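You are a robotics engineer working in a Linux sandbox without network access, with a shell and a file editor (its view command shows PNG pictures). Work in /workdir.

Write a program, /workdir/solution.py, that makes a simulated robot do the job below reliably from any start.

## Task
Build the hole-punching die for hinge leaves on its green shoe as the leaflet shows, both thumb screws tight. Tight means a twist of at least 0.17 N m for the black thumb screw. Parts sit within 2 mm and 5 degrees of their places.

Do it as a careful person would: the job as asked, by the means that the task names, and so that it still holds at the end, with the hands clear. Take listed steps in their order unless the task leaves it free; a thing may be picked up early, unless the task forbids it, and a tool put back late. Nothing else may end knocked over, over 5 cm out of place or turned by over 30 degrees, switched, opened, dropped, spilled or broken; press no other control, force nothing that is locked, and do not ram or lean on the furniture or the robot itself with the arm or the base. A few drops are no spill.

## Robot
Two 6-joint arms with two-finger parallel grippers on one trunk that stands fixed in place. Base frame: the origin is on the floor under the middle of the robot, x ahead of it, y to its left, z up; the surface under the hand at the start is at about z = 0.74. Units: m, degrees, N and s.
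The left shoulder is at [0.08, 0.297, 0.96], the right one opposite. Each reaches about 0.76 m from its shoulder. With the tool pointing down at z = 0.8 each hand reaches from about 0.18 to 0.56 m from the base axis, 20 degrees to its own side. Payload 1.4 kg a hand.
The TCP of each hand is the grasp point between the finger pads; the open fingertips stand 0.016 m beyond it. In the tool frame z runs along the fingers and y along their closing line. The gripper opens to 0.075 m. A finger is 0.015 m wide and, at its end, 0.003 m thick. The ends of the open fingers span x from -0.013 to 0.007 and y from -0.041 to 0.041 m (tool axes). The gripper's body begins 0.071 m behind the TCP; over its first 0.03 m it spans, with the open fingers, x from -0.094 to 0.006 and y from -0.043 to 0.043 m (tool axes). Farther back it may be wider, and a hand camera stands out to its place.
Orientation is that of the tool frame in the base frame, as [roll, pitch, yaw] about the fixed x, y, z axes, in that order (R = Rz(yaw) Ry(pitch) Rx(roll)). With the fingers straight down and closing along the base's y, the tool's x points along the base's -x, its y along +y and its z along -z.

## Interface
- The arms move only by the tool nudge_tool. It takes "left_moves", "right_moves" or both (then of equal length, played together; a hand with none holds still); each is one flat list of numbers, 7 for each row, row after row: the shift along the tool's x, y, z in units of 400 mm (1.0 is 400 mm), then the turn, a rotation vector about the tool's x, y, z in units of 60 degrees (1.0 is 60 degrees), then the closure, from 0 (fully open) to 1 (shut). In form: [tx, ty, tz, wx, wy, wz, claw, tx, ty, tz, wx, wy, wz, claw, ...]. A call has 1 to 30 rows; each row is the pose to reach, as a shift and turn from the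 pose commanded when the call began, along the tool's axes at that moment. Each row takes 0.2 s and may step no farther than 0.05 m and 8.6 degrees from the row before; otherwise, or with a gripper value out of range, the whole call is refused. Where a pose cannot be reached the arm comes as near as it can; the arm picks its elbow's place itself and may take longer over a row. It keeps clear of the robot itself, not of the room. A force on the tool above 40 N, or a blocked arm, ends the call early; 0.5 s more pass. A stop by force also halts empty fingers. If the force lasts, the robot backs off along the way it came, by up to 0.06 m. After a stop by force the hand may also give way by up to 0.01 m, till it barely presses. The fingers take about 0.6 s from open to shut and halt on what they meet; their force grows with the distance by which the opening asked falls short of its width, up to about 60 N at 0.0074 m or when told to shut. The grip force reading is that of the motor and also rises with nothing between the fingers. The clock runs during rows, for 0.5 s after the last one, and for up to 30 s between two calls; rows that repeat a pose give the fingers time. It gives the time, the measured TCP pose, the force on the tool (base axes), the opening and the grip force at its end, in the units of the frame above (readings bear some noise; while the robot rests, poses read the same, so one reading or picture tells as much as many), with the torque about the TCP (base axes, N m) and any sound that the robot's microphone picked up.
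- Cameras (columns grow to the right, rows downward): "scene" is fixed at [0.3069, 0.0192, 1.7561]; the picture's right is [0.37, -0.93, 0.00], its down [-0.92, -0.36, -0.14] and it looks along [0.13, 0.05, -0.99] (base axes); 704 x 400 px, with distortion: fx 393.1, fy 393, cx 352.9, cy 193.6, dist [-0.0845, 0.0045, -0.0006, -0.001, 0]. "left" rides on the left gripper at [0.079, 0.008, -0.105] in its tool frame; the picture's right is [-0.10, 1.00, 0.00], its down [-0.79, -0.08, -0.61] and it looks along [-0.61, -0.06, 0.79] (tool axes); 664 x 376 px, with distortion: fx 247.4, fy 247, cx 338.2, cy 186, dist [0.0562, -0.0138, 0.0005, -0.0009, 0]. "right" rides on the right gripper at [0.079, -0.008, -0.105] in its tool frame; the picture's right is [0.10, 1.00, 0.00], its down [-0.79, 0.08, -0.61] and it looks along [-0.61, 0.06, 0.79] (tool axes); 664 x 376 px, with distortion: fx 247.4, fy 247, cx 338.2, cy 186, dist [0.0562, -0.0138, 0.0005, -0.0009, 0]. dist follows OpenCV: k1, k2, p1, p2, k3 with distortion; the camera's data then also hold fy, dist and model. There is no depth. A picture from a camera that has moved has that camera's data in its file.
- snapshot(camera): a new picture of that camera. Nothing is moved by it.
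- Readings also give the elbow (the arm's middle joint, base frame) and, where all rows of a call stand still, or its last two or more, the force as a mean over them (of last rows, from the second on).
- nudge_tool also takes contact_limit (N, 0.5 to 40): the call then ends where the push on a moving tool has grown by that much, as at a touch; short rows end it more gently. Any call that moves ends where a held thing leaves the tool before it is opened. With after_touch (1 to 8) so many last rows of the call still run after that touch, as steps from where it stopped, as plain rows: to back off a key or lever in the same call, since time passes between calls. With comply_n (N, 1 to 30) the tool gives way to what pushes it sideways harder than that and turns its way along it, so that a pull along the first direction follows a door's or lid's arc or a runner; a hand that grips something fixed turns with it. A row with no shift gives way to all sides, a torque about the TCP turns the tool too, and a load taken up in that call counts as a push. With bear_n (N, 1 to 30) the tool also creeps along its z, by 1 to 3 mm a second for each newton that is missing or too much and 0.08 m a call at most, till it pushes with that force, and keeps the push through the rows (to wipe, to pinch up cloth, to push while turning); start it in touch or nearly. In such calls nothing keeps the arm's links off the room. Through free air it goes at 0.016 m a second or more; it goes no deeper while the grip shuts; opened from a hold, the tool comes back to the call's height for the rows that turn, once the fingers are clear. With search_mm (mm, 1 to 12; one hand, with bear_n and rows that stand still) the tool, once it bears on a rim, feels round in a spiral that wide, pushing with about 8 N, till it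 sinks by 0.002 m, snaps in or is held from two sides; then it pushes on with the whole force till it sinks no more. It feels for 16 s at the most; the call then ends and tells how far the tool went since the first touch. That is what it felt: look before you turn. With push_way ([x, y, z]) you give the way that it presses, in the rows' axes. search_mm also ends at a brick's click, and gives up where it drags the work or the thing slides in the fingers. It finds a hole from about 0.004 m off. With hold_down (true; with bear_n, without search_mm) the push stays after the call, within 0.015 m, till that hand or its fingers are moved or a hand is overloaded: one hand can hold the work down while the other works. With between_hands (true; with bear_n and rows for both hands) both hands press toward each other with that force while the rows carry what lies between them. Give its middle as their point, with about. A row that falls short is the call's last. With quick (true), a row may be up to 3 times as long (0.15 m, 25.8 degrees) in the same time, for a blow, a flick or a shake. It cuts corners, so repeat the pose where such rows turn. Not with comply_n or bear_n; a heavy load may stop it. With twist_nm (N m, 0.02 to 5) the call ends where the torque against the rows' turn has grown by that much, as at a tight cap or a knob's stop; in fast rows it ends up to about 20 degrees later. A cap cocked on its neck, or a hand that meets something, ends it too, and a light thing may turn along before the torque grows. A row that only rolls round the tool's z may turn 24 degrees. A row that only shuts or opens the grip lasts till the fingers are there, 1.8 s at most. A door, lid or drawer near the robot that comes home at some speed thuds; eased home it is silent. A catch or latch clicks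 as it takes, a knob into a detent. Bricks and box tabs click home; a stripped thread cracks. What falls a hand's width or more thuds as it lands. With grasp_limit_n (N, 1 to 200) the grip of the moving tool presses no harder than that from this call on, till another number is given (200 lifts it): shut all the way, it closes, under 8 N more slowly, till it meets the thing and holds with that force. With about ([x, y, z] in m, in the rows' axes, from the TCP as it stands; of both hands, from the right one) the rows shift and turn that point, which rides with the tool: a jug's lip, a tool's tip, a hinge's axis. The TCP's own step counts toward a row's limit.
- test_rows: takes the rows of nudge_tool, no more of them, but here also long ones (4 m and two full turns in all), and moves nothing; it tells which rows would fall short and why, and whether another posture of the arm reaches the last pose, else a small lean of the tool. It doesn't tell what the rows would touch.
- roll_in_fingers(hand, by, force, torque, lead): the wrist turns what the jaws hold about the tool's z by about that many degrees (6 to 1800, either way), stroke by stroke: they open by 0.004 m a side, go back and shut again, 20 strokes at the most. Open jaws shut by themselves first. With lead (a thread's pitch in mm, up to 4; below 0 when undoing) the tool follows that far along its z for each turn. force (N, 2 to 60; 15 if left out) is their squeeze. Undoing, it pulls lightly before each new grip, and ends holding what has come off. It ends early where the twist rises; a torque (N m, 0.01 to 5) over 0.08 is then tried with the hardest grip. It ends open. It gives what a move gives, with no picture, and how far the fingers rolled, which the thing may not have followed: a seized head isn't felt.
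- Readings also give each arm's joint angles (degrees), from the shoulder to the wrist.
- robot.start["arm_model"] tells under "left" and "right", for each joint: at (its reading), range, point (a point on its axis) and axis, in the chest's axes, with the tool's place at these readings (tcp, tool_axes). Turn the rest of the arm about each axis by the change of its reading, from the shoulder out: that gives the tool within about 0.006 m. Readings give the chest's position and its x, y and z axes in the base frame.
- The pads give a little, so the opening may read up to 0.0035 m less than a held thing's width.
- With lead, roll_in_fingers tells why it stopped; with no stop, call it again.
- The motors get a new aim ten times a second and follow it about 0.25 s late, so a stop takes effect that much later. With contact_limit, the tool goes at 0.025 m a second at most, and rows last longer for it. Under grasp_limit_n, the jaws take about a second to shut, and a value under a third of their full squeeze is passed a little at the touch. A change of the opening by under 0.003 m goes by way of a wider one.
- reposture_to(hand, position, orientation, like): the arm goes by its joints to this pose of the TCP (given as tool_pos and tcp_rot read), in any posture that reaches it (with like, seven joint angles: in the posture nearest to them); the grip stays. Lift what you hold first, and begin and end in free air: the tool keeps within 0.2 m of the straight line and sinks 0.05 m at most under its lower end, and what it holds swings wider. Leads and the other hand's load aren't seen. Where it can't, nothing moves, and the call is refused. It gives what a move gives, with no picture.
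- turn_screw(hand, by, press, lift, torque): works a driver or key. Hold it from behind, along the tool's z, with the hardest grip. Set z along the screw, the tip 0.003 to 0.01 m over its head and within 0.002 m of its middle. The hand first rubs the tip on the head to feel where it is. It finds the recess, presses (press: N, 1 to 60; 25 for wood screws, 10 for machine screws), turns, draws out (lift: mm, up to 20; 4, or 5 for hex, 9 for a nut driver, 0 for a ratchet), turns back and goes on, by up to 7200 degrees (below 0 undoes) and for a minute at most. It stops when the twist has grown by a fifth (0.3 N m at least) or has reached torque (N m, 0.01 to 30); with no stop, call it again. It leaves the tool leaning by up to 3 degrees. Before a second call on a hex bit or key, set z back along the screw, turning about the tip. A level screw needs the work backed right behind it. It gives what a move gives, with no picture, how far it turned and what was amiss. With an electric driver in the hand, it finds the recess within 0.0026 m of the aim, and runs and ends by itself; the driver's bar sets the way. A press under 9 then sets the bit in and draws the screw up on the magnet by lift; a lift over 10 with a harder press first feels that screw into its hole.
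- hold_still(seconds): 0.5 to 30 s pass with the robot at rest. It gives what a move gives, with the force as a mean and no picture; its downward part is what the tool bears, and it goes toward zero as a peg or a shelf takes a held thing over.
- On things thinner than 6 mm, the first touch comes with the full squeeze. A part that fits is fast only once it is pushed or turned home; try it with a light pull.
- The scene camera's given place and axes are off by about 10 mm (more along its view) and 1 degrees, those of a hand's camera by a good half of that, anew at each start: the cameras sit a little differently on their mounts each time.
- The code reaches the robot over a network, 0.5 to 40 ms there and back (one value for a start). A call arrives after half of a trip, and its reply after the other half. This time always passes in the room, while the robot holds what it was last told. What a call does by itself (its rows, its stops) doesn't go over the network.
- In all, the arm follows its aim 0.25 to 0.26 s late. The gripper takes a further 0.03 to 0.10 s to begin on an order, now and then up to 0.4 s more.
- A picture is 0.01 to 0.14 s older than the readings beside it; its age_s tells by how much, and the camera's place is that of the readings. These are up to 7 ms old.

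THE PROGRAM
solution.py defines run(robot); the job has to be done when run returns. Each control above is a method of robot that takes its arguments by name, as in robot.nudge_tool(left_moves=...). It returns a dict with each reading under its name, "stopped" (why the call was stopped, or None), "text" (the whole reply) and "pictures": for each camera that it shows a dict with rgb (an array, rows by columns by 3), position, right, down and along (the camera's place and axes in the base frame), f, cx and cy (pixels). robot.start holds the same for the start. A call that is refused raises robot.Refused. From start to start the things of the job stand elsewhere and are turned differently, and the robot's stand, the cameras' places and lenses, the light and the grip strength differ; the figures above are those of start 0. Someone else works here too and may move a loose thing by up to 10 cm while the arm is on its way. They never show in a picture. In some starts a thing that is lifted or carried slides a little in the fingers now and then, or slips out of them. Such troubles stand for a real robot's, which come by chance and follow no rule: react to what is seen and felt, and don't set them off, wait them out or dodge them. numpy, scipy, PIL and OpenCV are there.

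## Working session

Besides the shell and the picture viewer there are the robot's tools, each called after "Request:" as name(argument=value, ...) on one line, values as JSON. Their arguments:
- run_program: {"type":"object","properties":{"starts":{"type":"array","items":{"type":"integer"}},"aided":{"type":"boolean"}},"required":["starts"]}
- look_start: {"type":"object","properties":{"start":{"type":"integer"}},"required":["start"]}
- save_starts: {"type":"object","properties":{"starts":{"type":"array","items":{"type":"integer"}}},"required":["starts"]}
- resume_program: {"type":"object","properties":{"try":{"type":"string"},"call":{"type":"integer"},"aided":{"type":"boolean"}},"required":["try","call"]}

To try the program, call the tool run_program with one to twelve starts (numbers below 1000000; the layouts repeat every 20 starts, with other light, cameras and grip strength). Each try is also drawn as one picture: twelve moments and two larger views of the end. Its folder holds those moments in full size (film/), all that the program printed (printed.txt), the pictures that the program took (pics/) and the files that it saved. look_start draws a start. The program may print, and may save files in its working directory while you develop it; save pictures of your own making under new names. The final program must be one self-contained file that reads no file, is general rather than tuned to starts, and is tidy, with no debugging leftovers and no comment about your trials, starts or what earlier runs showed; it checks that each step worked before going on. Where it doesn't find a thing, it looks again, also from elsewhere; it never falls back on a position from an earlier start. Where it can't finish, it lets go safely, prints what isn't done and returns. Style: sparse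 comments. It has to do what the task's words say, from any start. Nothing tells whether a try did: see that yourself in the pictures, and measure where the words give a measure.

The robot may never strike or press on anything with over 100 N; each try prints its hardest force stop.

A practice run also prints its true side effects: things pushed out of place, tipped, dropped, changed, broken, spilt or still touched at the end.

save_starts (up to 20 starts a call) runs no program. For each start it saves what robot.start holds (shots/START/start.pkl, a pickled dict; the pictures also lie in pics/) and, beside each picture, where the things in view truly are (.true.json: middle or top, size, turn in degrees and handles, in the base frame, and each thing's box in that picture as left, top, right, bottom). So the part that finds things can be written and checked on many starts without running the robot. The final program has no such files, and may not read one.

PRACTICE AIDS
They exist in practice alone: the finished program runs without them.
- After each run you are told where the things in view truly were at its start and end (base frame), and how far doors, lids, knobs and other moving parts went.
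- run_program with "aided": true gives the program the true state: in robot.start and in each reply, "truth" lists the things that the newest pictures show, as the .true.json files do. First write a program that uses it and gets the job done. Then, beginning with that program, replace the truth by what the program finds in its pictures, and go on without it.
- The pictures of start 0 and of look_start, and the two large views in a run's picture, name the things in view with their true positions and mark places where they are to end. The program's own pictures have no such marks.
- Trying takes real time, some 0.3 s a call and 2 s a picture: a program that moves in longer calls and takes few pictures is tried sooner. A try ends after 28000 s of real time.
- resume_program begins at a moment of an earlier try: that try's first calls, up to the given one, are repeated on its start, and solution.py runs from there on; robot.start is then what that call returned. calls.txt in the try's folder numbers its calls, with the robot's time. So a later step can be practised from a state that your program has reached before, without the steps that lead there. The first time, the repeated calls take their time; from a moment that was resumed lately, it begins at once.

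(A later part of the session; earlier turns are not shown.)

View /workdir/w/low.png

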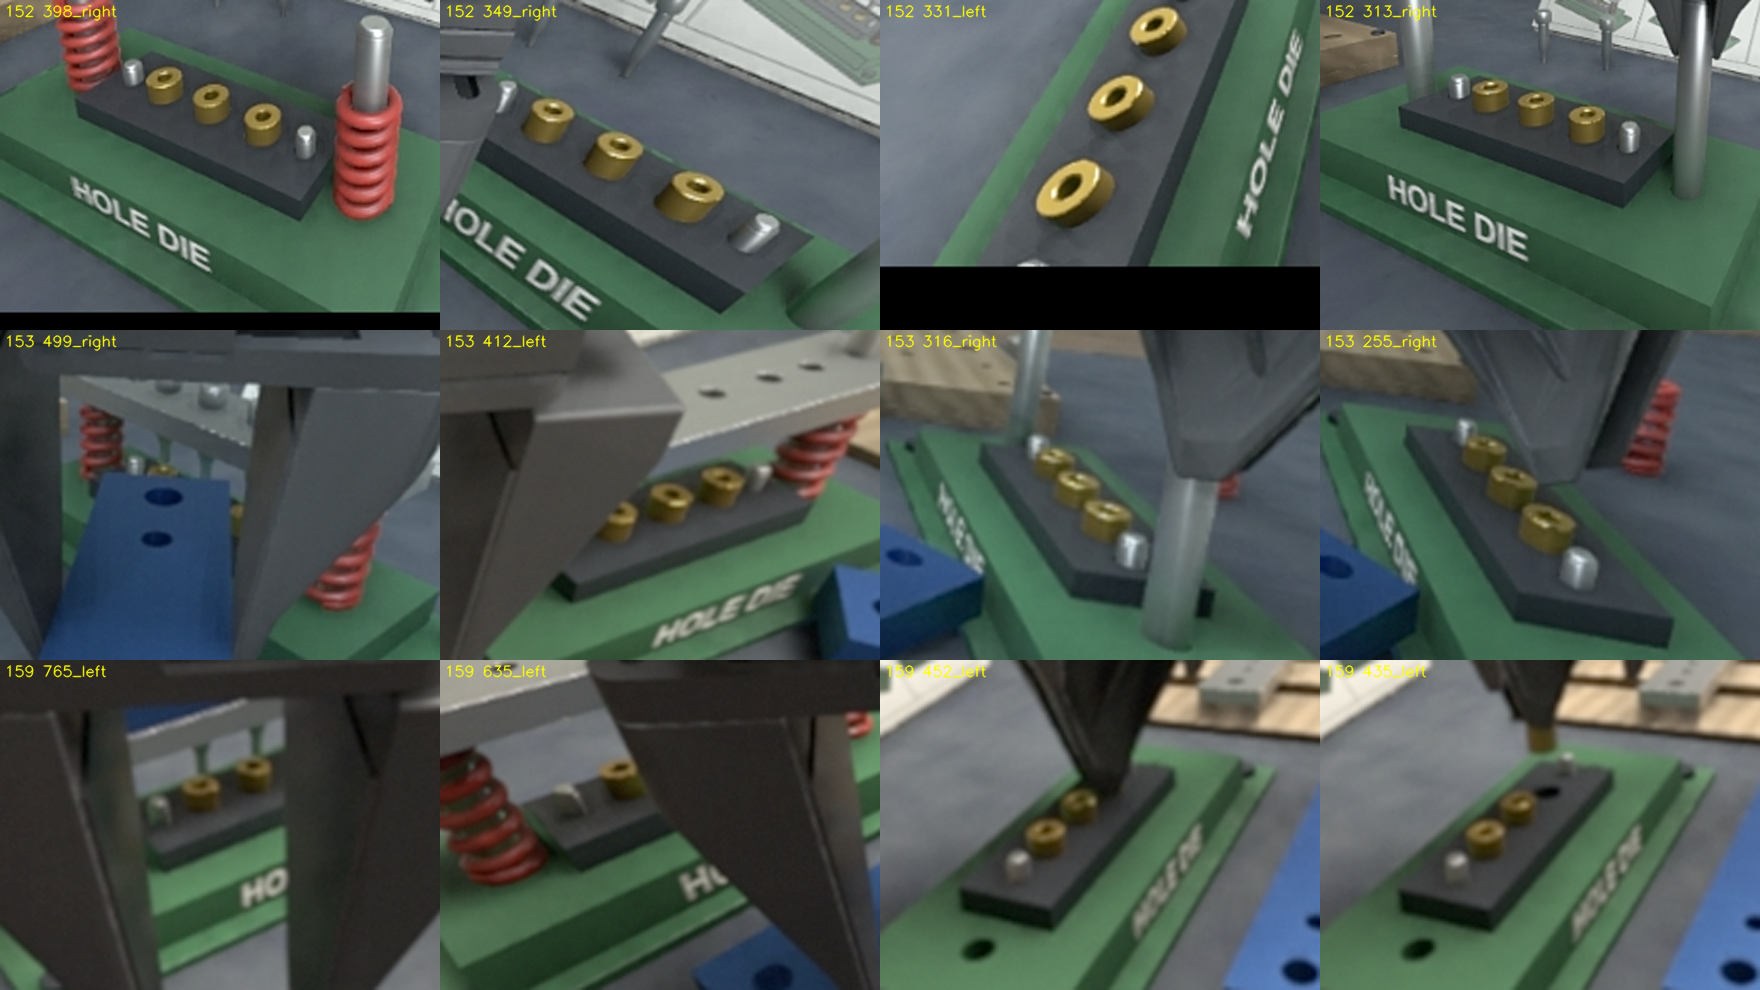

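```bash
cd /workdir; cat src/c_arm.py
```

```text
# ---------------------------------------------------------------- arms

# The errors of an arm: of its joints (fixed, under its weight, under a load, backlash, scale, unruly), its base and its camera.
OFFSET, SAG, YIELD, PLAY, GAIN, DRIFT, BASE, MOUNT = (slice(6 * i, 6 * i + 6) for i in range(8))
DRIFT_SIGMA = np.array([.05, .05, .07, .1, .1, .1])
STIFFNESS = np.array([80, 80, 80, 10, 10, 10.]) * DEG
HAND_SOLIDS = [Solid(corners((-94, 8), (-48, 48), (-69, -150))), Solid(corners((66, 100), (-26, 26), (-95, -126))),
               Solid(corners((8, 70), (-16, 16), (-103, -121)))]
FULL_OPENING = .075
GRIP = 45
MOST_LEAD = .085
# A joint trails its command by friction, friction under load, an offset and sag under load.
LEAD = np.array([[.42, 0, 0, 0], [.9, .06, -.1, 0], [.7, .04, -.2, 0], [.8, 0, -.1, 0], [.7, 0, 0, 0], [.62, 0, 0, 0]])
LEAD_SIGMA = np.array([[.1, 0, .05, 0], [.3, .04, .2, .04], [.2, .05, .2, .05],
                       [.2, .1, .2, .2], [.15, .1, .1, .2], [.15, .1, .1, .2]])
LEAD_SCATTER = np.array([.06, .25, .2, .15, .15, .15])


class Trouble(Exception):
    pass


class State:
    """What the motors of one arm read."""

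    def __init__(self, q, lag, opening, force):
        self.q, self.lag, self.opening, self.force = q, lag, opening, force


class Arm:
    def __init__(self, robot, world, name):
        self.robot, self.world, self.name = robot, world, name
        self.side = 1 if name == 'left' else -1
        self.errors = np.zeros(MOUNT.stop)
        self.errors[SAG] = [.05, .03, .03, .4, .4, .3]
        self.errors[YIELD] = [.05, .04, .03, .4, .5, .3]
        self.errors[PLAY] = [.14, .04, .02, .04, .1, .08]
        sigma = np.r_[[1, 1, 1.3, 1.8, 1.5, 1.5], [.02, .06, .15, .3, .3, .2], .2 * self.errors[YIELD],
                      [.03, .03, .03, .04, .04, .04], [.006] * 6, DRIFT_SIGMA, [.003] * 6, [.006] * 3, [.008] * 3]
        self.slot = world.add_states(np.diag(sigma ** 2))
        world.arms.append(self)
        along = unit(np.array([-.6094, -.0597 * self.side, .7906]))
        down = unit(cross(along, np.array([-.0975 * self.side, .9952, 0])))
        self.mount = np.array([.079, .0076 * self.side, -.1045]), np.c_[cross(down, along), down, along]
        self.lead = LEAD.copy()
        self.lead_covariance = [np.diag(sigma ** 2) for sigma in LEAD_SIGMA]
        self.trim = np.zeros(3)
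        self.adrift = True
        self.held = None
        self.claw = 0.
        self.state = None
        self.read(robot.start)
        self.command = self.state.q.copy()

    # What is known about the pose

    def read(self, reply, force=np.zeros(3), via=None):
        q = np.delete(reply[self.name + '_joint angles'], 2)
        p, R, points, axes = forward(self.side, q)
        read_R = Rotation.from_euler('xyz', reply[self.name + '_tcp_rot'], degrees=True).as_matrix()
        weight = 1 / np.array([1e-4] * 3 + [1e-3] * 3)
        J = jacobian(p, points, axes) * weight[:, None]
        miss = np.r_[reply[self.name + '_tool_pos'] - p, rotvec(read_R @ R.T)] * weight
        q = q + np.linalg.solve(J.T @ J + np.eye(6) / .04 ** 2, J.T @ miss)
        lag = np.zeros(6) if self.state is None else self.lag_at(q, via)
        if self.state is not None:
            self.wander(q - self.state.q)
        self.state = State(q, lag, reply[self.name + '_grip_width'], force + self.weight())
        self.twist = reply[self.name + '_torque'][2]
        self.felt = np.array(reply.get(self.name + '_mean force', reply[self.name + '_wrist_force']))  # DEV

    def weight(self):
        return -9.8 * UP * (self.held.shape.mass if self.held else 0)

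    def lag_at(self, q, via):
        """Where each joint stands in its backlash, from -1 to 1, once it has gone to q, last turning back at via."""
        lag, before = self.state.lag, self.state.q
        for after in (q,) if via is None else (via, q):
            lag, before = np.clip(lag + (after - before) / np.maximum(self.errors[PLAY], .03), -1, 1), after
        return lag

    def wander(self, step):
        """Lets the part of the joint errors that follows no rule change with the way gone."""
        if abs(step).max() < .01:
            return
        kept = np.exp(-norm(step) / 25 - .02)
        k = slice(self.slot.start + DRIFT.start, self.slot.start + DRIFT.stop)
        P = self.world.P
        P[k] *= kept
        P[:, k] *= kept
        P[k, k] += np.diag(DRIFT_SIGMA ** 2 * (1 - kept ** 2))
        self.errors[DRIFT] *= kept

    def correct(self, change):
        self.errors += change[self.slot]

    def error_terms(self, state):
        p, R, points, axes = forward(self.side, state.q)
        own, load = gravity_torque(R, points, axes), (cross(p - points, state.force) * axes).sum(1)
        return np.array([np.ones(6), own, load, -state.lag, state.q - [0, 60, 80, 20, 90, 0], np.ones(6)])

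    def joint_errors(self, terms):
        return (self.errors[:DRIFT.stop].reshape(-1, 6) * terms).sum(0)

    def base(self):
        R = rot(self.errors[BASE][3:])
        return self.errors[BASE][:3] + self.shoulder - R @ self.shoulder, R

    @property
    def shoulder(self):
        return np.array([.06, .3 * self.side, .96])

    def tool(self, state=None):
        """True pose of the tool, and its twist for a change of the filter's state."""
        state = state or self.state
        if not hasattr(state, 'terms'):
            state.terms = self.error_terms(state)
        p, R, points, axes = forward(self.side, state.q + self.joint_errors(state.terms))
        A = np.zeros((6, len(self.world.P)))
        own = A[:, self.slot]
        own[:, :DRIFT.stop] = np.tile(jacobian(p, points, axes), len(state.terms)) * state.terms.ravel()
        own[:, BASE] = lever(p - self.shoulder)
        shift, turn = self.base()
        return turn @ p + shift, turn @ R, A

    def camera_in_tool(self):
        return self.mount[0] + self.errors[MOUNT][:3], rot(self.errors[MOUNT][3:]) @ self.mount[1]

    def camera(self, state=None):
        p, R, A = self.tool(state)
        cp, cR = self.camera_in_tool()
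        A = lever(R @ cp) @ A
        A[:, self.slot][:, MOUNT] = twice(R)
        return p + R @ cp, R @ cR, A

    def solids(self, state=None, whole=True):
        state = state or self.state
        p, R, _ = self.tool(state)
        fingers = [(solid, p + R[:, 1] * sign * state.opening / 2, R) for sign in (1, -1) for solid in FINGER_SOLIDS[sign]]
        return fingers + [(solid, p, R) for solid in HAND_SOLIDS if whole]

    def angles(self, p, R):
        """Roughly the readings for a pose or for a stack of poses; nan where it is out of reach."""
        shift, turn = self.base()
        return inverse(self.side, (p - shift) @ turn, turn.T @ R) - self.errors[OFFSET]

    def joints_for(self, p, R, before=None):
        """The readings at which the tool truly has this pose."""
        rough, before = self.angles(p, R), before or self.state
        if np.isnan(rough).any():
            raise Trouble('a pose is out of reach')
        free = rough + self.errors[OFFSET] - self.joint_errors(self.error_terms(State(rough, before.lag, 0, self.weight())))
        lag = np.where(abs(free - before.q) > .03, np.sign(free - before.q), before.lag)
        return State(free + self.errors[PLAY] * (lag - before.lag), lag, before.opening, self.weight())

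    def look(self):
        return View(self.robot.snapshot(camera=self.name)['pictures'][self.name], self)

    def calibrate_mount(self, views):
        """Finds how the camera sits on the hand from the fingers' outline in the mean of some pictures."""
        view = views[-1]
        mean = View({'rgb': np.mean([v.rgb for v in views], 0).astype(np.uint8), 'f': view.focal[0], 'fy': view.focal[1],
                     'cx': view.centre[0], 'cy': view.centre[1], 'dist': view.dist}, self)
        mean.state = view.state
        lines = []
        for sign in (1, -1):
            V = (FINGER_OUTLINE + [0, view.state.opening / MM / 2, 0]) * [1, sign, 1]
            lines += [segment(V[i], V[i + 1], 2.5) for i in (0, 1, 2, 4, 5, 6)]
        lines, known, fits = np.vstack(lines) * MM, self.errors[MOUNT].copy(), []
        for shift in np.vstack([np.zeros(3), corners(*[(-6 * MM, 6 * MM)] * 3)]):
            self.errors[MOUNT] = known + np.r_[shift, 0, 0, 0]
            for _ in range(3):
                mean.locate()
                outline = Outline(mean, None, self.tool(view.state), lines, np.zeros(len(lines), bool))
                outline.prepare()
                change, learnt = self.world.align([outline])
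                self.errors[MOUNT] += change[self.slot][MOUNT]
            fits.append((outline.fit, self.errors[MOUNT].copy(), learnt))
        dev('print', 'mount', [fit[0] for fit in fits], max(fits, key=lambda fit: fit[0])[1][:3] / MM)  # DEV
        _, self.errors[MOUNT], learnt = max(fits, key=lambda fit: fit[0])
        self.world.P -= (learnt + learnt.T) / 2

    # Motion

    def distance(self, a, b):
        return norm(forward(self.side, a)[0] - forward(self.side, b)[0])

    def moves(self, rows):
        p0, R0 = forward(self.side, self.command)[:2]
        poses = [forward(self.side, q)[:2] for q in rows]
        return {self.name + '_moves': [float(x) for p, R in poses
                                       for x in (*(R0.T @ (p - p0) / .4), *(rotvec(R0.T @ R) / DEG / 60), self.claw)]}

    def send(self, commands, force=np.zeros(3), via=None, **options):
        """Plays joint commands as rows, cut into steps that the tool accepts."""
        rows, before = [], self.command
        last = forward(self.side, before)[:2]
        for q in commands:
            p, R = forward(self.side, q)[:2]
            count = int(max(norm(p - last[0]) / .045, norm(rotvec(last[1].T @ R)) / DEG / 7.8)) + 1
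            rows += [before + (q - before) * (k + 1) / count for k in range(count)]
            before, last = q, (p, R)
        for i in range(0, len(rows), 30):
            reply = self.robot.nudge_tool(**self.moves(rows[i:i + 30]), **options)
            self.command = rows[i:i + 30][-1]
            self.read(reply, force, via if i + 30 >= len(rows) else None)
            if reply['stopped'] or 'out of reach' in reply['text']:
                self.adrift = True
                if reply['stopped'] or norm(forward(self.side, self.command)[0] - reply[self.name + '_tool_pos']) > 6 * MM:
                    self.command = self.rest(self.state.q)
                    raise Trouble(reply['stopped'] or 'the arm fell short')
        return reply

    def reposture(self, q):
        """Goes to joint readings by an absolute order, after which the commanded pose is known again."""
        p, R = forward(self.side, q)[:2]
        orientation = Rotation.from_matrix(R).as_euler('xyz', degrees=True)
        self.read(self.robot.reposture_to(hand=self.name, position=p.tolist(), orientation=orientation.tolist(),
                                          like=np.insert(q, 2, 0).tolist()))
        self.command, self.adrift = q, False

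    def anchor(self):
        self.reposture(self.rest(self.state.q))

    def allows(self, path):
        """Whether the robot's own body leaves room for these joint readings."""
        try:
            return "robot's body" not in self.robot.test_rows(**self.moves(path))['text']
        except self.robot.Refused:
            return True

    def give(self, q, force):
        """By how much the joints yield to a force on the tool."""
        p, _, points, axes = forward(self.side, q)
        return (cross(p - points, force) * axes).sum(1) / STIFFNESS

    def lead_terms(self, q, way):
        _, R, points, axes = forward(self.side, q)
        torque = gravity_torque(R, points, axes)
        return np.c_[way, way * abs(torque), np.ones(6), torque]

    def rest(self, q, way=np.zeros(6)):
        """The command under which the joints come to q, going this way against their friction."""
        return q + (self.lead_terms(q, way) * self.lead).sum(1) - self.give(q, self.weight())

    def learn_lead(self, command, stretch):
        q, way = self.state.q, np.sign(stretch)
        terms, miss = self.lead_terms(q, way), command - self.rest(q, way)
        for j in np.flatnonzero((abs(stretch) > 1) & (abs(miss) < 1.5)):
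            spread = self.lead_covariance[j] @ terms[j]
            gain = spread / (terms[j] @ spread + LEAD_SCATTER[j] ** 2)
            self.lead[j] += gain * miss[j]
            self.lead_covariance[j] -= np.outer(gain, spread)

    def learn_trim(self, miss):
        """Takes in by how much a landing fell short of its aim."""
        self.trim = np.clip(self.trim + .4 * np.clip(miss, -2.5 * MM, 2.5 * MM), -3.75 * MM, 3.75 * MM)

    def leading(self, path, push=0.):
        """Commands that take the joints through a path while the tool pushes down, and each joint's last stretch."""
        commands, stretch, before = [], np.zeros(6), self.state.q
        for q in path:
            step = (q - before) * (abs(q - before) > .03)
            stretch, before = step + stretch * (step * stretch >= 0), before + step
            commands.append(self.rest(q, np.sign(stretch)) - self.give(q, push * UP))
        return commands, stretch

    def turning_point(self, path, stretch):
        return np.where(abs(stretch) > .5, path[-1] - stretch, self.state.q)

    def follow(self, path, hold=3, trim=0.):
        """Goes through joint readings and eases the motors there. Returns by how much the joints fell short."""
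        commands, stretch = self.leading(path)
        commands = [c + trim for c in commands]
        self.send(commands + commands[-1:] * hold + [self.rest(path[-1])], via=self.turning_point(path, stretch))
        if not self.adrift and self.distance(path[-1], self.state.q) > .02:
            self.ease()
            raise Trouble('the hand has met something')
        if hold >= 2:
            self.learn_lead(commands[-1], stretch)
        return path[-1] - self.state.q

    def line(self, *legs, state=None):
        """Joint readings along straight legs, each given by the true pose at its end and the length of its steps."""
        state = state or self.state
        p0, R0, _ = self.tool(state)
        path = []
        for p, R, step in legs:
            w = rotvec(R0.T @ R)
            count = int(max(norm(p - p0) / step, norm(w) / DEG / 6)) + 1
            for t in (np.arange(count) + 1) / count:
                state = self.joints_for(p0 + (p - p0) * t, R0 @ rot(w * t), state)
                path.append(state.q)
            p0, R0 = p, R
        return path

    def approach(self, p, R):
        """Joint readings that come down on a pose, each joint from the same side every time, so that its friction repeats."""
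        tip, _, points, axes = forward(self.side, self.joints_for(p, R).q)
        J = jacobian(tip, points, axes)[:3]
        step = np.array([.9, 2, 2, 0, 0, 1.8])
        step[3:5] = np.linalg.lstsq(J[:2, 3:5], -J[:2] @ step, rcond=.2)[0]
        step[3:5] = np.copysign(abs(step[3:5]).clip(1, 6), step[3:5])
        q = self.joints_for(p, R, State(self.joints_for(p, R).q - step, -np.sign(step), 0, self.weight())).q
        descent = [np.clip(q - step * t, JOINT_LOW, JOINT_HIGH) for t in (1, 1, *np.linspace(1, 0, 7))]
        return self.line((p + 12 * MM * UP, R, .012)) + descent

    def bear(self, path, push=0.):
        """Goes through joint readings toward something, and stays against it."""
        commands, stretch = self.leading(path, push)
        self.send(commands + commands[-1:] * 2, push * UP, self.turning_point(path, stretch))

    def press(self, more):
        """Pushes down harder by so many N, as far as the command may lead the soft joints."""
        change = -self.give(self.state.q, UP)
        room = MOST_LEAD - self.distance(self.command, self.state.q)
        more = np.clip(room / self.distance(self.command + change, self.command), 0, more)
        self.send([self.command + change * more * t for t in (.35, .7, 1, 1, 1)], self.state.force - self.weight() + more * UP)

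    def shoulder_twist(self, q):
        p, _, points, axes = forward(self.side, q)
        return jacobian(p, points, axes)[:, 1]

    def dip(self, depth):
        """Lowers the tool by the shoulder alone; the other joints stay stuck where they are."""
        step = np.eye(6)[1] * depth / -self.shoulder_twist(self.state.q)[2]
        self.bear([self.state.q + step * t for t in (.4, .7, 1)])

    def ease(self):
        self.send([(self.command + self.rest(self.state.q)) / 2] + [self.rest(self.state.q)] * 2)

    def spans(self, body):
        return -4 * MM < self.state.opening - body.shape.width < (2 if body.shape.round else 18) * MM

    def set_opening(self, opening):
        self.claw = float(np.clip(1 - opening / FULL_OPENING, 0, 1))

    def grip(self, opening, force=GRIP):
        self.set_opening(opening)
        self.send([self.command] * 2, grasp_limit_n=force)
```

```bash
cd /workdir; sed -n 1,260p src/f_job.py
```

```text
# ---------------------------------------------------------------- the job

# Kind, its places along the shoe (mm), the height of its foot there (mm), and the kind that guides it in.
STEPS = [('dowel', (46, -46), -17, 'shoe'), ('die plate', (0,), 0, 'dowel'), ('bush', (0, 26, -26), 0, 'die plate'),
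         ('pillar', (72, -72), -17, 'shoe'), ('spring', (72, -72), 0, 'pillar'), ('punch plate', (0,), 46, 'pillar'),
         ('punch', (0, 26, -26), 23.3, 'punch plate'), ('top plate', (0,), 56, 'pillar'), ('screw', (46, -46), 56, 'top plate')]
# Poses of the left hand (point, heading, tilt); the right hand's are their mirror images.
PARK = ((.27, .40, .98), 10, 0)
SURVEY = [((.27, .37, .95), 5, -12), ((.46, .38, .92), 0, 0), ((.41, .20, .95), 40, 0), ((.44, .13, .925), -20, 1),
          ((.36, .22, .95), -60, 0), ((.30, .115, .935), -20, -10)]
PATCHES = corners((.66, .27, .47), (.42, .21, 0, -.21, -.42), (TABLE,))
LIKED_SPOTS = [(.36, 0), (.4, .18), (.4, -.18), (.3, .32), (.3, -.32)]
SEEN = .3
HOP = 10
LIFT = .03
POISE = .01
ENTERED = 3.5 * MM
SCREW_HOME = 51 * MM
STROKE = 6
TIGHT = .28


def mirrored(arm, pose, shift=0):
    point, heading, tilt = pose
    return (np.array(point) + shift) * [1, arm.side, 1], tool_axes(heading * arm.side, tilt)


def hover_of(body):
    return .02 if body.shape.round else .028


def cocked(body):
    """How much higher a plate stands at its upper guide hole than at its middle."""
    return abs(body.pose()[1][2, 1]) * .41 * body.shape.length


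class Place:
    """Where a part can rest: on a point of a base, to which it sinks from the top of its guides."""

    def __init__(self, base, point, turn=EYE, guides=()):
        self.base, self.point, self.turn, self.guides = base, np.array(point), turn, guides

    def home(self):
        return self.base.point(*self.point), self.base.R @ self.turn

    def tops(self):
        p = self.home()[0]
        return np.array([g.point(z=g.shape.height) if g.shape.round else g.point(*self.point[:2], g.shape.height)
                         for g in self.guides] or [p])

    def entry(self):
        tops = self.tops()
        if len(tops) == 2:
            return np.r_[tops[:, :2].mean(0), tops[:, 2].max()], yawed(wrap(bearing(tops[0] - tops[1]) - 90, 180))
        return tops[0], self.home()[1]

    def station(self, body):
        p, R = self.home()
        return Station(body, p, R, self.entry()[0][2] - p[2] + hover_of(body), False, bool(self.guides))

    def admit(self, body):
        """Counts a part as seated if it is seen to be home."""
        miss = body.p - self.home()[0]
        if norm(miss[:2]) < 3 * MM + .02 * self.point[2] and miss[2] < 2 * MM:
            body.tie(self.base, self.point, [1.2, 1.2, .3 + max(-miss[2] / MM - 2, 0)], 1)
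            body.seat = self
        return body.seat is self

    def depth(self, body):
        return self.entry()[0][2] - body.point()[2]

    def aimed(self, body, aim, like, depth=None):
        """The tool pose that brings a part, off by aim, to a depth under the entry, or else a little beyond its home."""
        (p, R), depth = (self.home(), 3 * MM) if depth is None else (self.entry(), depth)
        return carrying(body, p + aim * [1, 1, 0] - depth * UP, rot(aim * UP) @ R, like)

    def offset(self, body):
        """Shift and yaw of a part from the entry."""
        (p, R, _), (top, turn) = body.pose(), self.entry()
        return np.r_[(p - top)[:2], wrap(bearing(R[:, 0]) - bearing(turn[:, 0]), 180) * DEG * (not body.shape.round)]


def on_table(world, X):
    """Whether points lie among the fixtures, and so well away from the table's edges."""
    points = np.vstack([placed(b.shape.points, b.p, b.R) for b in world.bodies if b.kind in FIXTURES])
    return (np.minimum(X - points.min(0), points.max(0) - X)[..., :2] > [0, .03]).all(-1)


def table_stands(body, turns):
    """Clear spots of the table, well within reach, for a part that is turned in each of these ways."""
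    shape, shoe = body.shape, body.world.all('shoe')[0]
    relief = Relief(body.world.lying(but=body))
    spots = corners(np.arange(.26, .6, .02), np.arange(-.36, .37, .02), (TABLE,))
    spots = spots[on_table(body.world, spots)]
    spine = np.outer(np.linspace(-.5, .5, 9), EYE[1]) * (0 if shape.round else shape.length)
    half = shape.reach if shape.round else shape.width / 2
    places = []
    for R in turns:
        roomy, narrow = (spots[relief.height(spots[:, None] + spine @ R.T, half + gap).max(1) < TABLE + MM] for gap in (.025, .01))
        free = roomy if len(roomy) > 2 else narrow
        for k in sorted({norm(free[:, :2] - liked, axis=1).argmin() for liked in LIKED_SPOTS if len(free)}):
            places.append(Place(shoe, (free[k] + shape.resting(R) - shoe.p) @ shoe.R, R))
    return places


def stands_for(body):
    """Places where a part can be put down for a while: on the tray, in the rack or on the table."""
    world, shape = body.world, body.shape
    relief = Relief(world.lying(but=body))
    rack, tray = (world.all(kind)[0] for kind in ('rack', 'tray'))
    if shape.round:
        places = [Place(rack, hole, guides=[rack]) for hole in holes_for(shape)]
        turns = [EYE] if shape.even and shape.radius > shape.height / 5 else []
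        if lean(body.pose()[1][:, 2]) > 30 or body.holder:
            turns += list(shape.laid(Relief([]), np.zeros((8, 3)), np.arange(0, 360, 45))[1])
    else:
        places, turns = [Place(tray, (x * MM, 0, 0)) for x in range(-80, 81, 20)], yawed([0, 45, 90, 135])
    free = [s for s in places if relief.height(placed(shape.lines[:, :3], *s.home()), .012).max() < s.base.p[2] + 3 * MM]
    return free + table_stands(body, turns)


class Hunt:
    """Guesses at how far a hole lies from where it is seen (shift and yaw). Each miss rules some of them out."""

    def __init__(self, random, capture, span=0.):
        self.capture, self.span = capture, span
        self.guesses = random.normal(size=(450, 3)) * [.7 * MM, .7 * MM, .35 * DEG * (span > 0)]
        self.guesses[::3] *= 2.4
        self.weights = np.ones(450)
        self.aim = np.zeros(3)

    def distance(self, a, b):
        d = abs(a - b)
        return np.hypot(d[..., 0] + self.span * d[..., 2], d[..., 1])

    def chance(self, offset):
        return np.exp(-(self.distance(offset[..., None, :], self.guesses) / self.capture) ** 3)

    def missed(self, offset):
        self.weights *= 1 - .8 * self.chance(offset)
        self.aim = self.guesses[(self.chance(self.guesses) @ self.weights).argmax()]


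def carrying(body, p, R, like):
    """The tool pose near the orientation like that brings the held body to a pose."""
    if body.shape.round:
        turn = rot(swing(like @ body.R[:, 2], R[:, 2])) @ like
    else:
        turn = R @ yawed(180 * ((like @ body.R)[:, 1] @ R[:, 1] < 0)) @ body.R.T
    return p - turn @ body.p, turn


class Job:
    def __init__(self, robot):
        self.robot, self.world = robot, World()
        self.arms = [Arm(robot, self.world, name) for name in ('left', 'right')]
        self.grasps = {kind: (Grasps.of_round if SHAPES[kind].round else Grasps.of_plate)(SHAPES[kind]) for kind, *_ in STEPS}
        self.shoe = None
        self.traces, self.leads, self.patches = [], [], list(PATCHES)
        self.suspects, self.centred = set(), False
        self.setbacks, self.detours, self.patience = 0, 0, 40

    def other(self, arm):
        return self.arms[arm is self.arms[0]]

    # Going about

    def relief(self, floor=.04):
        return Relief(self.world.lying(), floor=TABLE + floor)

    def regain(self, arm):
        """Lifts an arm whose commanded pose is not known, and gives it a known one."""
        if arm.adrift:
            if self.gap(arm, [arm.state.q]) < ARM_GAP:
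                self.back_off(min(self.arms, key=lambda one: (bool(one.held), -one.tool()[0][2]))
                              if self.setbacks % 3 else arm)
            p, R, _ = arm.tool()
            top = raised(arm, self.relief(), p, R)
            if top[2] > p[2] + .005:
                arm.follow(arm.line((top, R, .015)), 0)
            arm.anchor()

    def back_off(self, arm):
        """Takes a hand a little way from the other arm, as far as the things leave it room."""
        p, R, _ = arm.tool()
        shifts = .04 * corners((-1, 0, 1), (-1, 0, 1), (0, 1))
        free = np.all([depth_in(self.relief(), placed(outer_points(arm), p + t * shifts, R), 6 * MM) < 0 for t in (.3, .6, 1)], 0)
        shifts = shifts[free & (joint_room(arm.angles(p + shifts, np.tile(R, (len(shifts), 1, 1)))) > 2)]
        if len(shifts):
            best = max(shifts, key=lambda shift: self.gap(arm, [arm.angles(p + shift, R)]))
            arm.follow(arm.line((p + best, R, .015)), 0)

    def route(self, arm, p, R):
        relief, (p0, R0, _) = self.relief(), arm.tool()
        gap = .025 + .1 * (arm.held.shape.reach if arm.held else 0)
        top = raised(arm, relief, p0, R0, gap)
        start, goal = (way_out(arm, relief, top, R0), R0), (raised(arm, relief, p, R, gap), R)
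        path = arm.line((top, R0, .02), (*start, .01)) + crossing(arm, relief, start, goal, gap)
        return path + arm.line((p, R, .02), state=arm.joints_for(*goal))

    def gap(self, arm, path):
        other = self.other(arm)
        return gap_between(spheres_along(arm, path), spheres_along(other, [other.state.q])).min()

    def travel(self, arm, p, R, onward=()):
        """Takes a hand over the things to a pose, with the other arm out of its way there and onward."""
        self.regain(arm)
        path = self.route(arm, p, R)
        if self.gap(arm, path + list(onward)) < ARM_GAP:
            self.park(self.other(arm))
        arm.follow(path, 2)

    def park(self, arm):
        self.regain(arm)
        arm.follow(self.route(arm, *mirrored(arm, PARK)), 0)

    def rise(self, arm, gap=.012):
        p, R, _ = arm.tool()
        arm.follow(arm.line((raised(arm, self.relief(), p, R, gap), R, .012)), 2)

    def lower(self, arm, p, R):
        """Brings a hand straight down to a pose, anew while it ends too far off."""
        trim = np.zeros(6)
        for slack in np.array([0, 0, .3, .6, 1, 1.5]) * MM:
            trim = trim + .5 * arm.follow(arm.approach(p, R), 2, trim).clip(-.6, .6)
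            miss = arm.tool()[0] - p
            dev('print', '   lower', miss / MM)  # DEV
            if norm(miss[:2]) < 2 * MM + slack and -2 * MM - slack < miss[2] < 1.2 * MM + slack:
                return
        self.rise(arm)
        raise Trouble('the hand does not get down to the part')

    # Seeing

    def look(self, arms, focus=None):
        """Takes in a picture from each of these hands. Returns the best share seen of the focus, which is fitted last."""
        views = [arm.look() for arm in arms]
        for view in views:
            self.world.fit([view], [b for b in self.world.bodies if b is not focus])
        if focus:
            self.world.fit(views, [focus])
            if focus.holder and focus.shape.round and focus.shape.even and focus.certainty(views) < SURE:
                self.world.follow_slide(focus, views)
        dev('views', views, focus)  # DEV
        return max(view.share(focus) for view in views)

    def sweep(self, shift):
        """Pictures of the whole table from both hands."""
        views = []
        for arm in self.arms:
            own = []
            for pose in SURVEY:
                arm.follow(between([arm.state.q, arm.joints_for(*mirrored(arm, pose, shift)).q], 6.5), 2)
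                own.append(arm.look())
            arm.follow(between([arm.state.q, arm.joints_for(*mirrored(arm, PARK)).q], 6.5), 0)
            arm.calibrate_mount(own)
            views += own
        return sorted(views, key=lambda view: -colour_match('shoe', view.image.values()[:int(view.gripper_row):4, ::4]).sum())
```

```bash
cd /workdir; sed -n 360,690p src/f_job.py
```

```text
        return views

    def settle(self, body):
        """Takes in that a round part stands in the rack, or stands or lies on what is under it."""
        shape = body.shape
        if not shape.round:
            return
        for rack in self.world.all('rack'):
            for hole in holes_for(shape):
                if lean(body.R[:, 2]) < 20 and norm((rack.point(*hole) - body.p) * [1, 1, .3]) < 6 * MM:
                    body.loosen([.5, .5, 8], .5)
                    return body.tie(rack, hole, [.8, .8, .2], 4)
        middle, angle = body.middle(), lean(body.R[:, 2])
        under = Relief([b for b in self.world.lying() if not b.shape.round], middle, (.06, .06), MM)
        if abs(angle - 90) < 45:
            p, R = (x[0] for x in shape.laid(under, middle[None], bearing(body.R[None, :, 2])))
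            height, rest = (p + R @ shape.centre)[2], lean(R[:, 2])
            near = abs(angle - rest) < 16 and -12 * MM < middle[2] - height < 5 * MM
        else:
            height, rest = under.height(middle) + shape.height / 2, 180 * (angle > 90)
            near = abs(angle - rest) < 9 and abs(middle[2] - height) < 4 * MM
        if near:
            body.loosen([.5, .5, 2], 2)
            body.rest_at(height, rest)

    def watch(self, worker, targets, path):
        """Brings the other hand to where its camera sees the work from the side. Tells whether there is such a place."""
        arm, target = self.other(worker), targets.mean(0)
        self.regain(arm)
        p, R, eyes, cost, centres = vantages(arm, self.relief(), target, 30, .15)
        own, now = worker.camera()[0] - target, arm.camera()
        across = lambda eye: 3 * (unit(eye - target) @ unit(own)) ** 2
        hands = worker.solids(State(path[-1], worker.state.lag, worker.state.opening, np.zeros(3)))
        sight = lambda eye: in_sight(self.world, eye, targets, hands)
        C = (target - now[0]) @ now[1]
        if (norm(C) < .27 and abs(C[0]) < .8 * C[2] and -.6 < C[1] / C[2] < 0 and across(now[0]) < 1.3
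                and self.gap(worker, path) > ARM_GAP and sight(now[0]) > .75 and not self.setbacks):
            return True
        cost = self.shaken(cost + across(eyes) + NO_WAY * (gap_between(centres, spheres_along(worker, path)) < ARM_GAP + .01))
        best = [k for k in np.argsort(cost)[:40 * len(targets) // 6] if cost[k] < NO_WAY]
        for k in sorted(best, key=lambda k: cost[k] + 6 * (1 - sight(eyes[k])))[:6]:
            try:
                route = self.route(arm, p[k], R[k])
            except Trouble:
                continue
            if self.gap(arm, route) > ARM_GAP and arm.allows(route[-1:]):
                arm.follow(route, 2)
                return True
        return False

    def eyes_on(self, worker, points, path):
        rings = points[:, None] + circle(0, 0, 2 * MM, 8 * MM, 6)[:, :3]
        return [worker] + [self.other(worker)] * self.watch(worker, rings.reshape(-1, 3), path)

    # Taking

    def take(self, body, arm, grasp):
        """Grips a part with the tool at the given pose in the part's frame."""
        pose = lambda: (body.point(*grasp[0]), body.R @ grasp[1])
        p, R = pose()
        opening = Station(body, body.p, body.R, 0, True).opening(p, R)
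        arm.set_opening(opening)
        self.travel(arm, raised(arm, self.relief(), p, R), R, [arm.joints_for(p, R).q])
        body.loosen([1.5, 1.5, .1], [.1, .1, 1])
        if 0 <= self.look([arm], body) < SEEN and not self.world.doubted(body.kind, body.middle()):
            raise self.lose(body)
        self.lower(arm, *pose())
        self.look([arm], body)
        arm.grip(0, GRIP if body.shape.round else 60)
        dev('print', '   grip', arm.state.opening / MM)  # DEV
        if not arm.spans(body):
            arm.grip(max(opening, arm.state.opening + 6 * MM))
            self.rise(arm)
            raise self.lose(body)
        body.pass_to(arm)
        arm.held, body.misses = body, 0
        body.centre_in_hand()

    def lift(self, arm):
        self.rise(arm)
        self.sight_load(arm, [arm], 1, 3)

    def lose(self, body):
        self.traces.append(body.middle() * [1, 1, 0] + (TABLE + .01) * UP)
        self.patches = sorted(PATCHES, key=lambda patch: norm(patch - self.traces[-1]))
        self.world.doubt(body)
        return Trouble(f'the {body.kind} is not where it should be')

    def check_load(self, arm):
        body = arm.held
        if not arm.spans(body):
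            body.pass_to(None)
            arm.held = None
            raise self.lose(body)

    # Putting

    def sight_load(self, arm, eyes, shift, turn):
        """Finds how the part lies in the fingers, allowing for more and more of a slide."""
        self.check_load(arm)
        for scale in (1, 3):
            arm.held.loosen([shift * scale, .1, shift * scale], [.2, turn * scale, .2])
            if self.look(eyes, arm.held) > SEEN + .1:
                return

    def put(self, arm, place):
        """Sets the held part into a place and lets go. Returns the hands that see it."""
        body = arm.held
        for _ in range(2):
            like = self.attitude(arm, place)
            top, turn = place.entry()
            hover = carrying(body, top + hover_of(body) * UP, turn, like)
            down, up = carrying(body, *place.home(), like), (raised(arm, self.relief(), *hover), hover[1])
            onward = [arm.joints_for(*pose).q for pose in (up, down, hover)]
            self.travel(arm, *hover, onward)
            eyes = self.eyes_on(arm, place.tops(), onward)
            self.stir()
            self.sight_load(arm, eyes, len(eyes), 2 * len(eyes))
            if norm(carrying(body, *place.home(), like)[0] - down[0]) < 5 * MM:
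                break
        if not place.guides:
            arm.bear(arm.approach(*carrying(body, top - 2.5 * MM * UP, turn, like)))
            arm.ease()
        elif not (self.insert if body.shape.round else self.thread)(arm, place, like, eyes):
            self.rise(arm)
            raise Trouble(f'the {body.kind} does not go in')
        self.check_load(arm)
        self.let_go(arm)
        return eyes

    def insert(self, arm, place, like, eyes):
        """Lowers the held round part onto its guide again and again till it goes in. Tells whether it did."""
        body, hunt, strays, pushes = arm.held, Hunt(self.world.random, MM), 0, 0
        for _ in range(16):
            aim = hunt.aim + arm.trim
            arm.bear(arm.approach(*place.aimed(body, aim, like, 2.5 * MM)))
            landed, blocked, pushed = place.offset(body), place.depth(body) < -3 * MM, False
            dev('print', '   landed', landed / [MM, MM, DEG], place.depth(body) / MM, 'aim', hunt.aim / [MM, MM, DEG], 'trim', arm.trim / [MM, MM, DEG])  # DEV
            if not blocked:
                arm.learn_trim(hunt.aim - landed)
            if blocked or hunt.distance(landed, hunt.aim) > 4 * MM:
                strays += 1
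            elif hunt.distance(landed, hunt.aim) > 1.8 * MM and place.depth(body) < ENTERED:
                continue
            else:
                pushed = self.push_home(arm, place, aim, like, eyes)
                pushes += pushed
            # A part that jams time after time is held askew, and slides home once it is let go.
            if self.is_down(arm, place, eyes, .75 if pushes < 3 else .4) and pushed:
                return True
            hunt.missed(place.offset(body))
            if place.depth(body) > 2 * ENTERED and place.guides[0].shape.round:
                self.suspects.add(place.guides[0])
            if strays > 3 or pushes > 5:
                break
        return False

    def thread(self, arm, place, like, eyes):
        """Dips the held plate onto its two guides again and again till both enter. Tells whether they did."""
        body, tops = arm.held, place.tops()
        hunt = Hunt(self.world.random, 1.7 * MM, norm(tops[0] - tops[1]) / 2)
        for _ in range(8):
            offset = self.poise(arm, place, hunt, like)
            for depth in (5 * MM, 9 * MM):
                if place.depth(body) < 0:
                    arm.dip(depth - place.depth(body))
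            dev('print', '   landed', place.offset(body) / [MM, MM, DEG], place.depth(body) / MM, 'aim', hunt.aim / [MM, MM, DEG])  # DEV
            pushed = self.push_home(arm, place, hunt.aim, like, eyes)
            if not pushed:
                arm.ease()
            elif self.is_down(arm, place, eyes, .75):
                return True
            if pushed or cocked(body) > 5 * MM:
                self.suspects |= set(place.guides)
            level = place.aimed(body, hunt.aim, like, place.depth(body) - cocked(body))
            if cocked(body) > ENTERED and joint_room(arm.angles(*level)) > 2:
                # Lifted as it is, the plate might wedge on its guide.
                arm.follow(arm.line((*level, 3 * MM)), 1)
            hunt.missed(offset)
            self.rise(arm, hover_of(body))
            self.stir()
            self.sight_load(arm, eyes, 1, 3)
        return False

    def poise(self, arm, place, hunt, like):
        """Brings a plate to rest over its guides, anew till a dip would land it on its aim. Returns where it would land."""
        body, trim = arm.held, np.zeros(6)
        p, R = place.aimed(body, hunt.aim, like, 0)
        twist = arm.shoulder_twist(arm.joints_for(p, R).q)
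        back = twist * POISE / twist[2]
        for gain, slack in ((.8, .6), (.6, .7), (.4, .8), (.3, 1), (.3, 1.3), (.3, 1.6), (.3, 2)):
            trim = trim + gain * arm.follow(arm.approach(p + back[:3], rot(back[3:]) @ R), 2, trim).clip(-.6, .6)
            slope = lever(body.point() - arm.tool()[0]) @ twist
            offset = place.offset(body) + slope[[0, 1, 5]] * place.depth(body) / slope[2]
            dev('print', '   poised', (offset - hunt.aim) / [MM, MM, DEG], place.depth(body) / MM, 'cocked', cocked(body) / MM, 'trim', trim, 'tops', ((place.tops() - self.shoe.p) @ self.shoe.R / MM)[:, :2].ravel())  # DEV
            if hunt.distance(offset, hunt.aim) < slack * MM:
                break
        return offset

    def push_home(self, arm, place, aim, like, eyes):
        """Pushes a part that has landed home, if it enters. Tells whether it was pushed."""
        try:
            if not (self.peg_enters(arm, place) if arm.held.shape.round else self.plate_enters(arm, place, eyes)):
                return False
            arm.bear(arm.line((*place.aimed(arm.held, aim, like), 5 * MM)), 1.5)
            arm.press(7)
            dev('print', '   pushed', (arm.held.point() - place.home()[0]) / MM, arm.felt)  # DEV
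        except Trouble:
            if not arm.adrift:
                raise
            dev('print', '   STOPPED in contact')  # DEV
            arm.anchor()
        return True

    def peg_enters(self, arm, place):
        body = arm.held
        arm.press(4)
        dev('print', '   pressed', place.offset(body) / [MM, MM, DEG], place.depth(body) / MM, arm.felt)  # DEV
        if abs(place.depth(body)) < 2.5 * MM:
            body.touch(place.guides[0], place.entry()[0][2] - .4 * MM)
        return place.depth(body) > ENTERED

    def plate_enters(self, arm, place, eyes):
        """Presses lightly, as a plate turns in the fingers if only one end goes in. Both ends must be seen to sink."""
        body = arm.held
        for pressed in range(4):
            if pressed:
                arm.press(1.5)
                dev('print', '   pressed', place.offset(body) / [MM, MM, DEG], place.depth(body) / MM, arm.felt)  # DEV
            if place.depth(body) > ENTERED:
                self.stir()
                self.sight_load(arm, eyes, .5, 3)
                dev('print', '   ends', place.depth(body) / MM, cocked(body) / MM)  # DEV
                if place.depth(body) - 1.2 * cocked(body) > 2.4 * MM:
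                    return True
                if cocked(body) > ENTERED:
                    break
        return False

    def is_down(self, arm, place, eyes, share):
        """Eases off and looks whether the held part has gone this share of its way, or nearly all of it."""
        arm.ease()
        self.stir()
        self.sight_load(arm, eyes, .5, 1.5)
        way = (place.entry()[0] - place.home()[0])[2]
        dev('print', '   seen', place.offset(arm.held) / [MM, MM, DEG], place.depth(arm.held) / MM)  # DEV
        return place.depth(arm.held) > min(share * way, way - 5 * MM)

    def stir(self, scale=1):
        """Allows for the play of the parts that are in. A dowel or pillar leans with the plates on it, or else rights itself."""
        plates = {body: [b for b in self.riders(body.kind, body.seat) if not b.shape.round]
                  for body in self.world.bodies if body.seat}
        for body in plates:
            play, wobbly = scale * (.15 + 10 * max(body.seat.point[2], 0)), body.seat.point[2] < 0
            turn = np.array([3, 3, 0] if wobbly else [.4, .4, 0] if body.shape.round else [.1, .1, .3])
            body.loosen([play, play, .1], scale * turn)
            body.tie(self.shoe, body.seat.point, [4 * play, 4 * play, 9], scale * (.9 if wobbly and not plates[body] else 2))
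        for body in plates:
            for plate in plates[body]:
                body.pierce(plate, body.seat.point[1])

    def let_go(self, arm):
        body = arm.held
        opening = Station(body, *body.pose()[:2], 0, False).opening(*arm.tool()[:2])
        body.pass_to(None)
        arm.held = None
        arm.grip(opening)
        self.rise(arm)

    def seat(self, arm, place):
        body = arm.held
        self.confirm(body, place, self.put(arm, place))

    def confirm(self, body, place, eyes):
        """Sees that a part that was let go is home."""
        if not body.shape.round and body.R[:, 1] @ self.shoe.R[:, 1] < 0:
            body.R = body.R @ yawed(180)
        self.stir()
        body.loosen(4, 4)
        body.tie(place.base, place.point, [1.2, 1.2, 2], 1.5)
        share = self.look(eyes, body)
        dev('print', '   left at', (body.p - place.home()[0]) / MM, lean(body.R[:, 2]))  # DEV
        if share < SEEN or not place.admit(body):
            self.review(body)
            if not place.admit(body):
                raise Trouble(f'the {body.kind} is not home')

    def riders(self, kind, place):
        """The parts that sit on the guide of this kind that belongs in a place."""
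        is_it = lambda guide: guide.kind == kind and norm((guide.point() - place.home()[0])[:2]) < .012
        return [b for b in self.world.bodies if b.seat and any(map(is_it, b.seat.guides))]

    def check_guide(self, guide):
        """Looks whether a part that jammed on a guide has drawn it out of the shoe."""
        views = self.peer(guide.point(z=guide.shape.height), 3)
        self.stir(2)
        self.refit(views)
        self.world.bodies.remove(guide)
        drawn, p, R = self.world.trial(guide.kind, guide.p * [1, 1, 0] + SHOE_TOP * UP, guide.R, views)
        self.world.bodies.append(guide)
        dev('print', 'GUIDE', guide, guide.certainty(views), 'drawn', drawn, p)  # DEV
        dev('views', views, None)  # DEV
        riders = self.riders(guide.kind, guide.seat)
        if drawn > max(guide.certainty(views), FAIR):
            guide.p, guide.R, guide.seat = p, R, None
            guide.loosen(2, 2)
        elif guide.certainty(views) < LIKELY and all(body.shape.round for body in riders):
            for body in riders + [guide]:
                self.lose(body)

    def work_in(self, arm, place):
        """Works a guide back into the shoe without drawing it out of the parts that sit on it."""
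        body = arm.held
        eyes = self.eyes_on(arm, body.point(z=body.shape.height - .02)[None], [arm.state.q])
        self.sight_load(arm, eyes, 1, 3)
        home = self.insert(arm, place, arm.tool()[1], eyes)
        self.let_go(arm)
        if not home:
            raise Trouble(f'the {body.kind} does not go back in')
        self.confirm(body, place, eyes)

    def has_dropped_in(self, kind, place):
        """Looks whether a part that was lost near its place sits in it after all."""
        home = place.home()
        if kind not in self.missing() or not any(norm((trace - home[0])[:2]) < .04 for trace in self.traces):
            return False
        views = self.peer(home[0] + SHAPES[kind].height * UP, 3)
        self.stir()
        self.refit(views)
        body = self.world.add(kind, *place.home(), [1.5, 1.5, 2.5], 1.5)
        self.refit(views)
```

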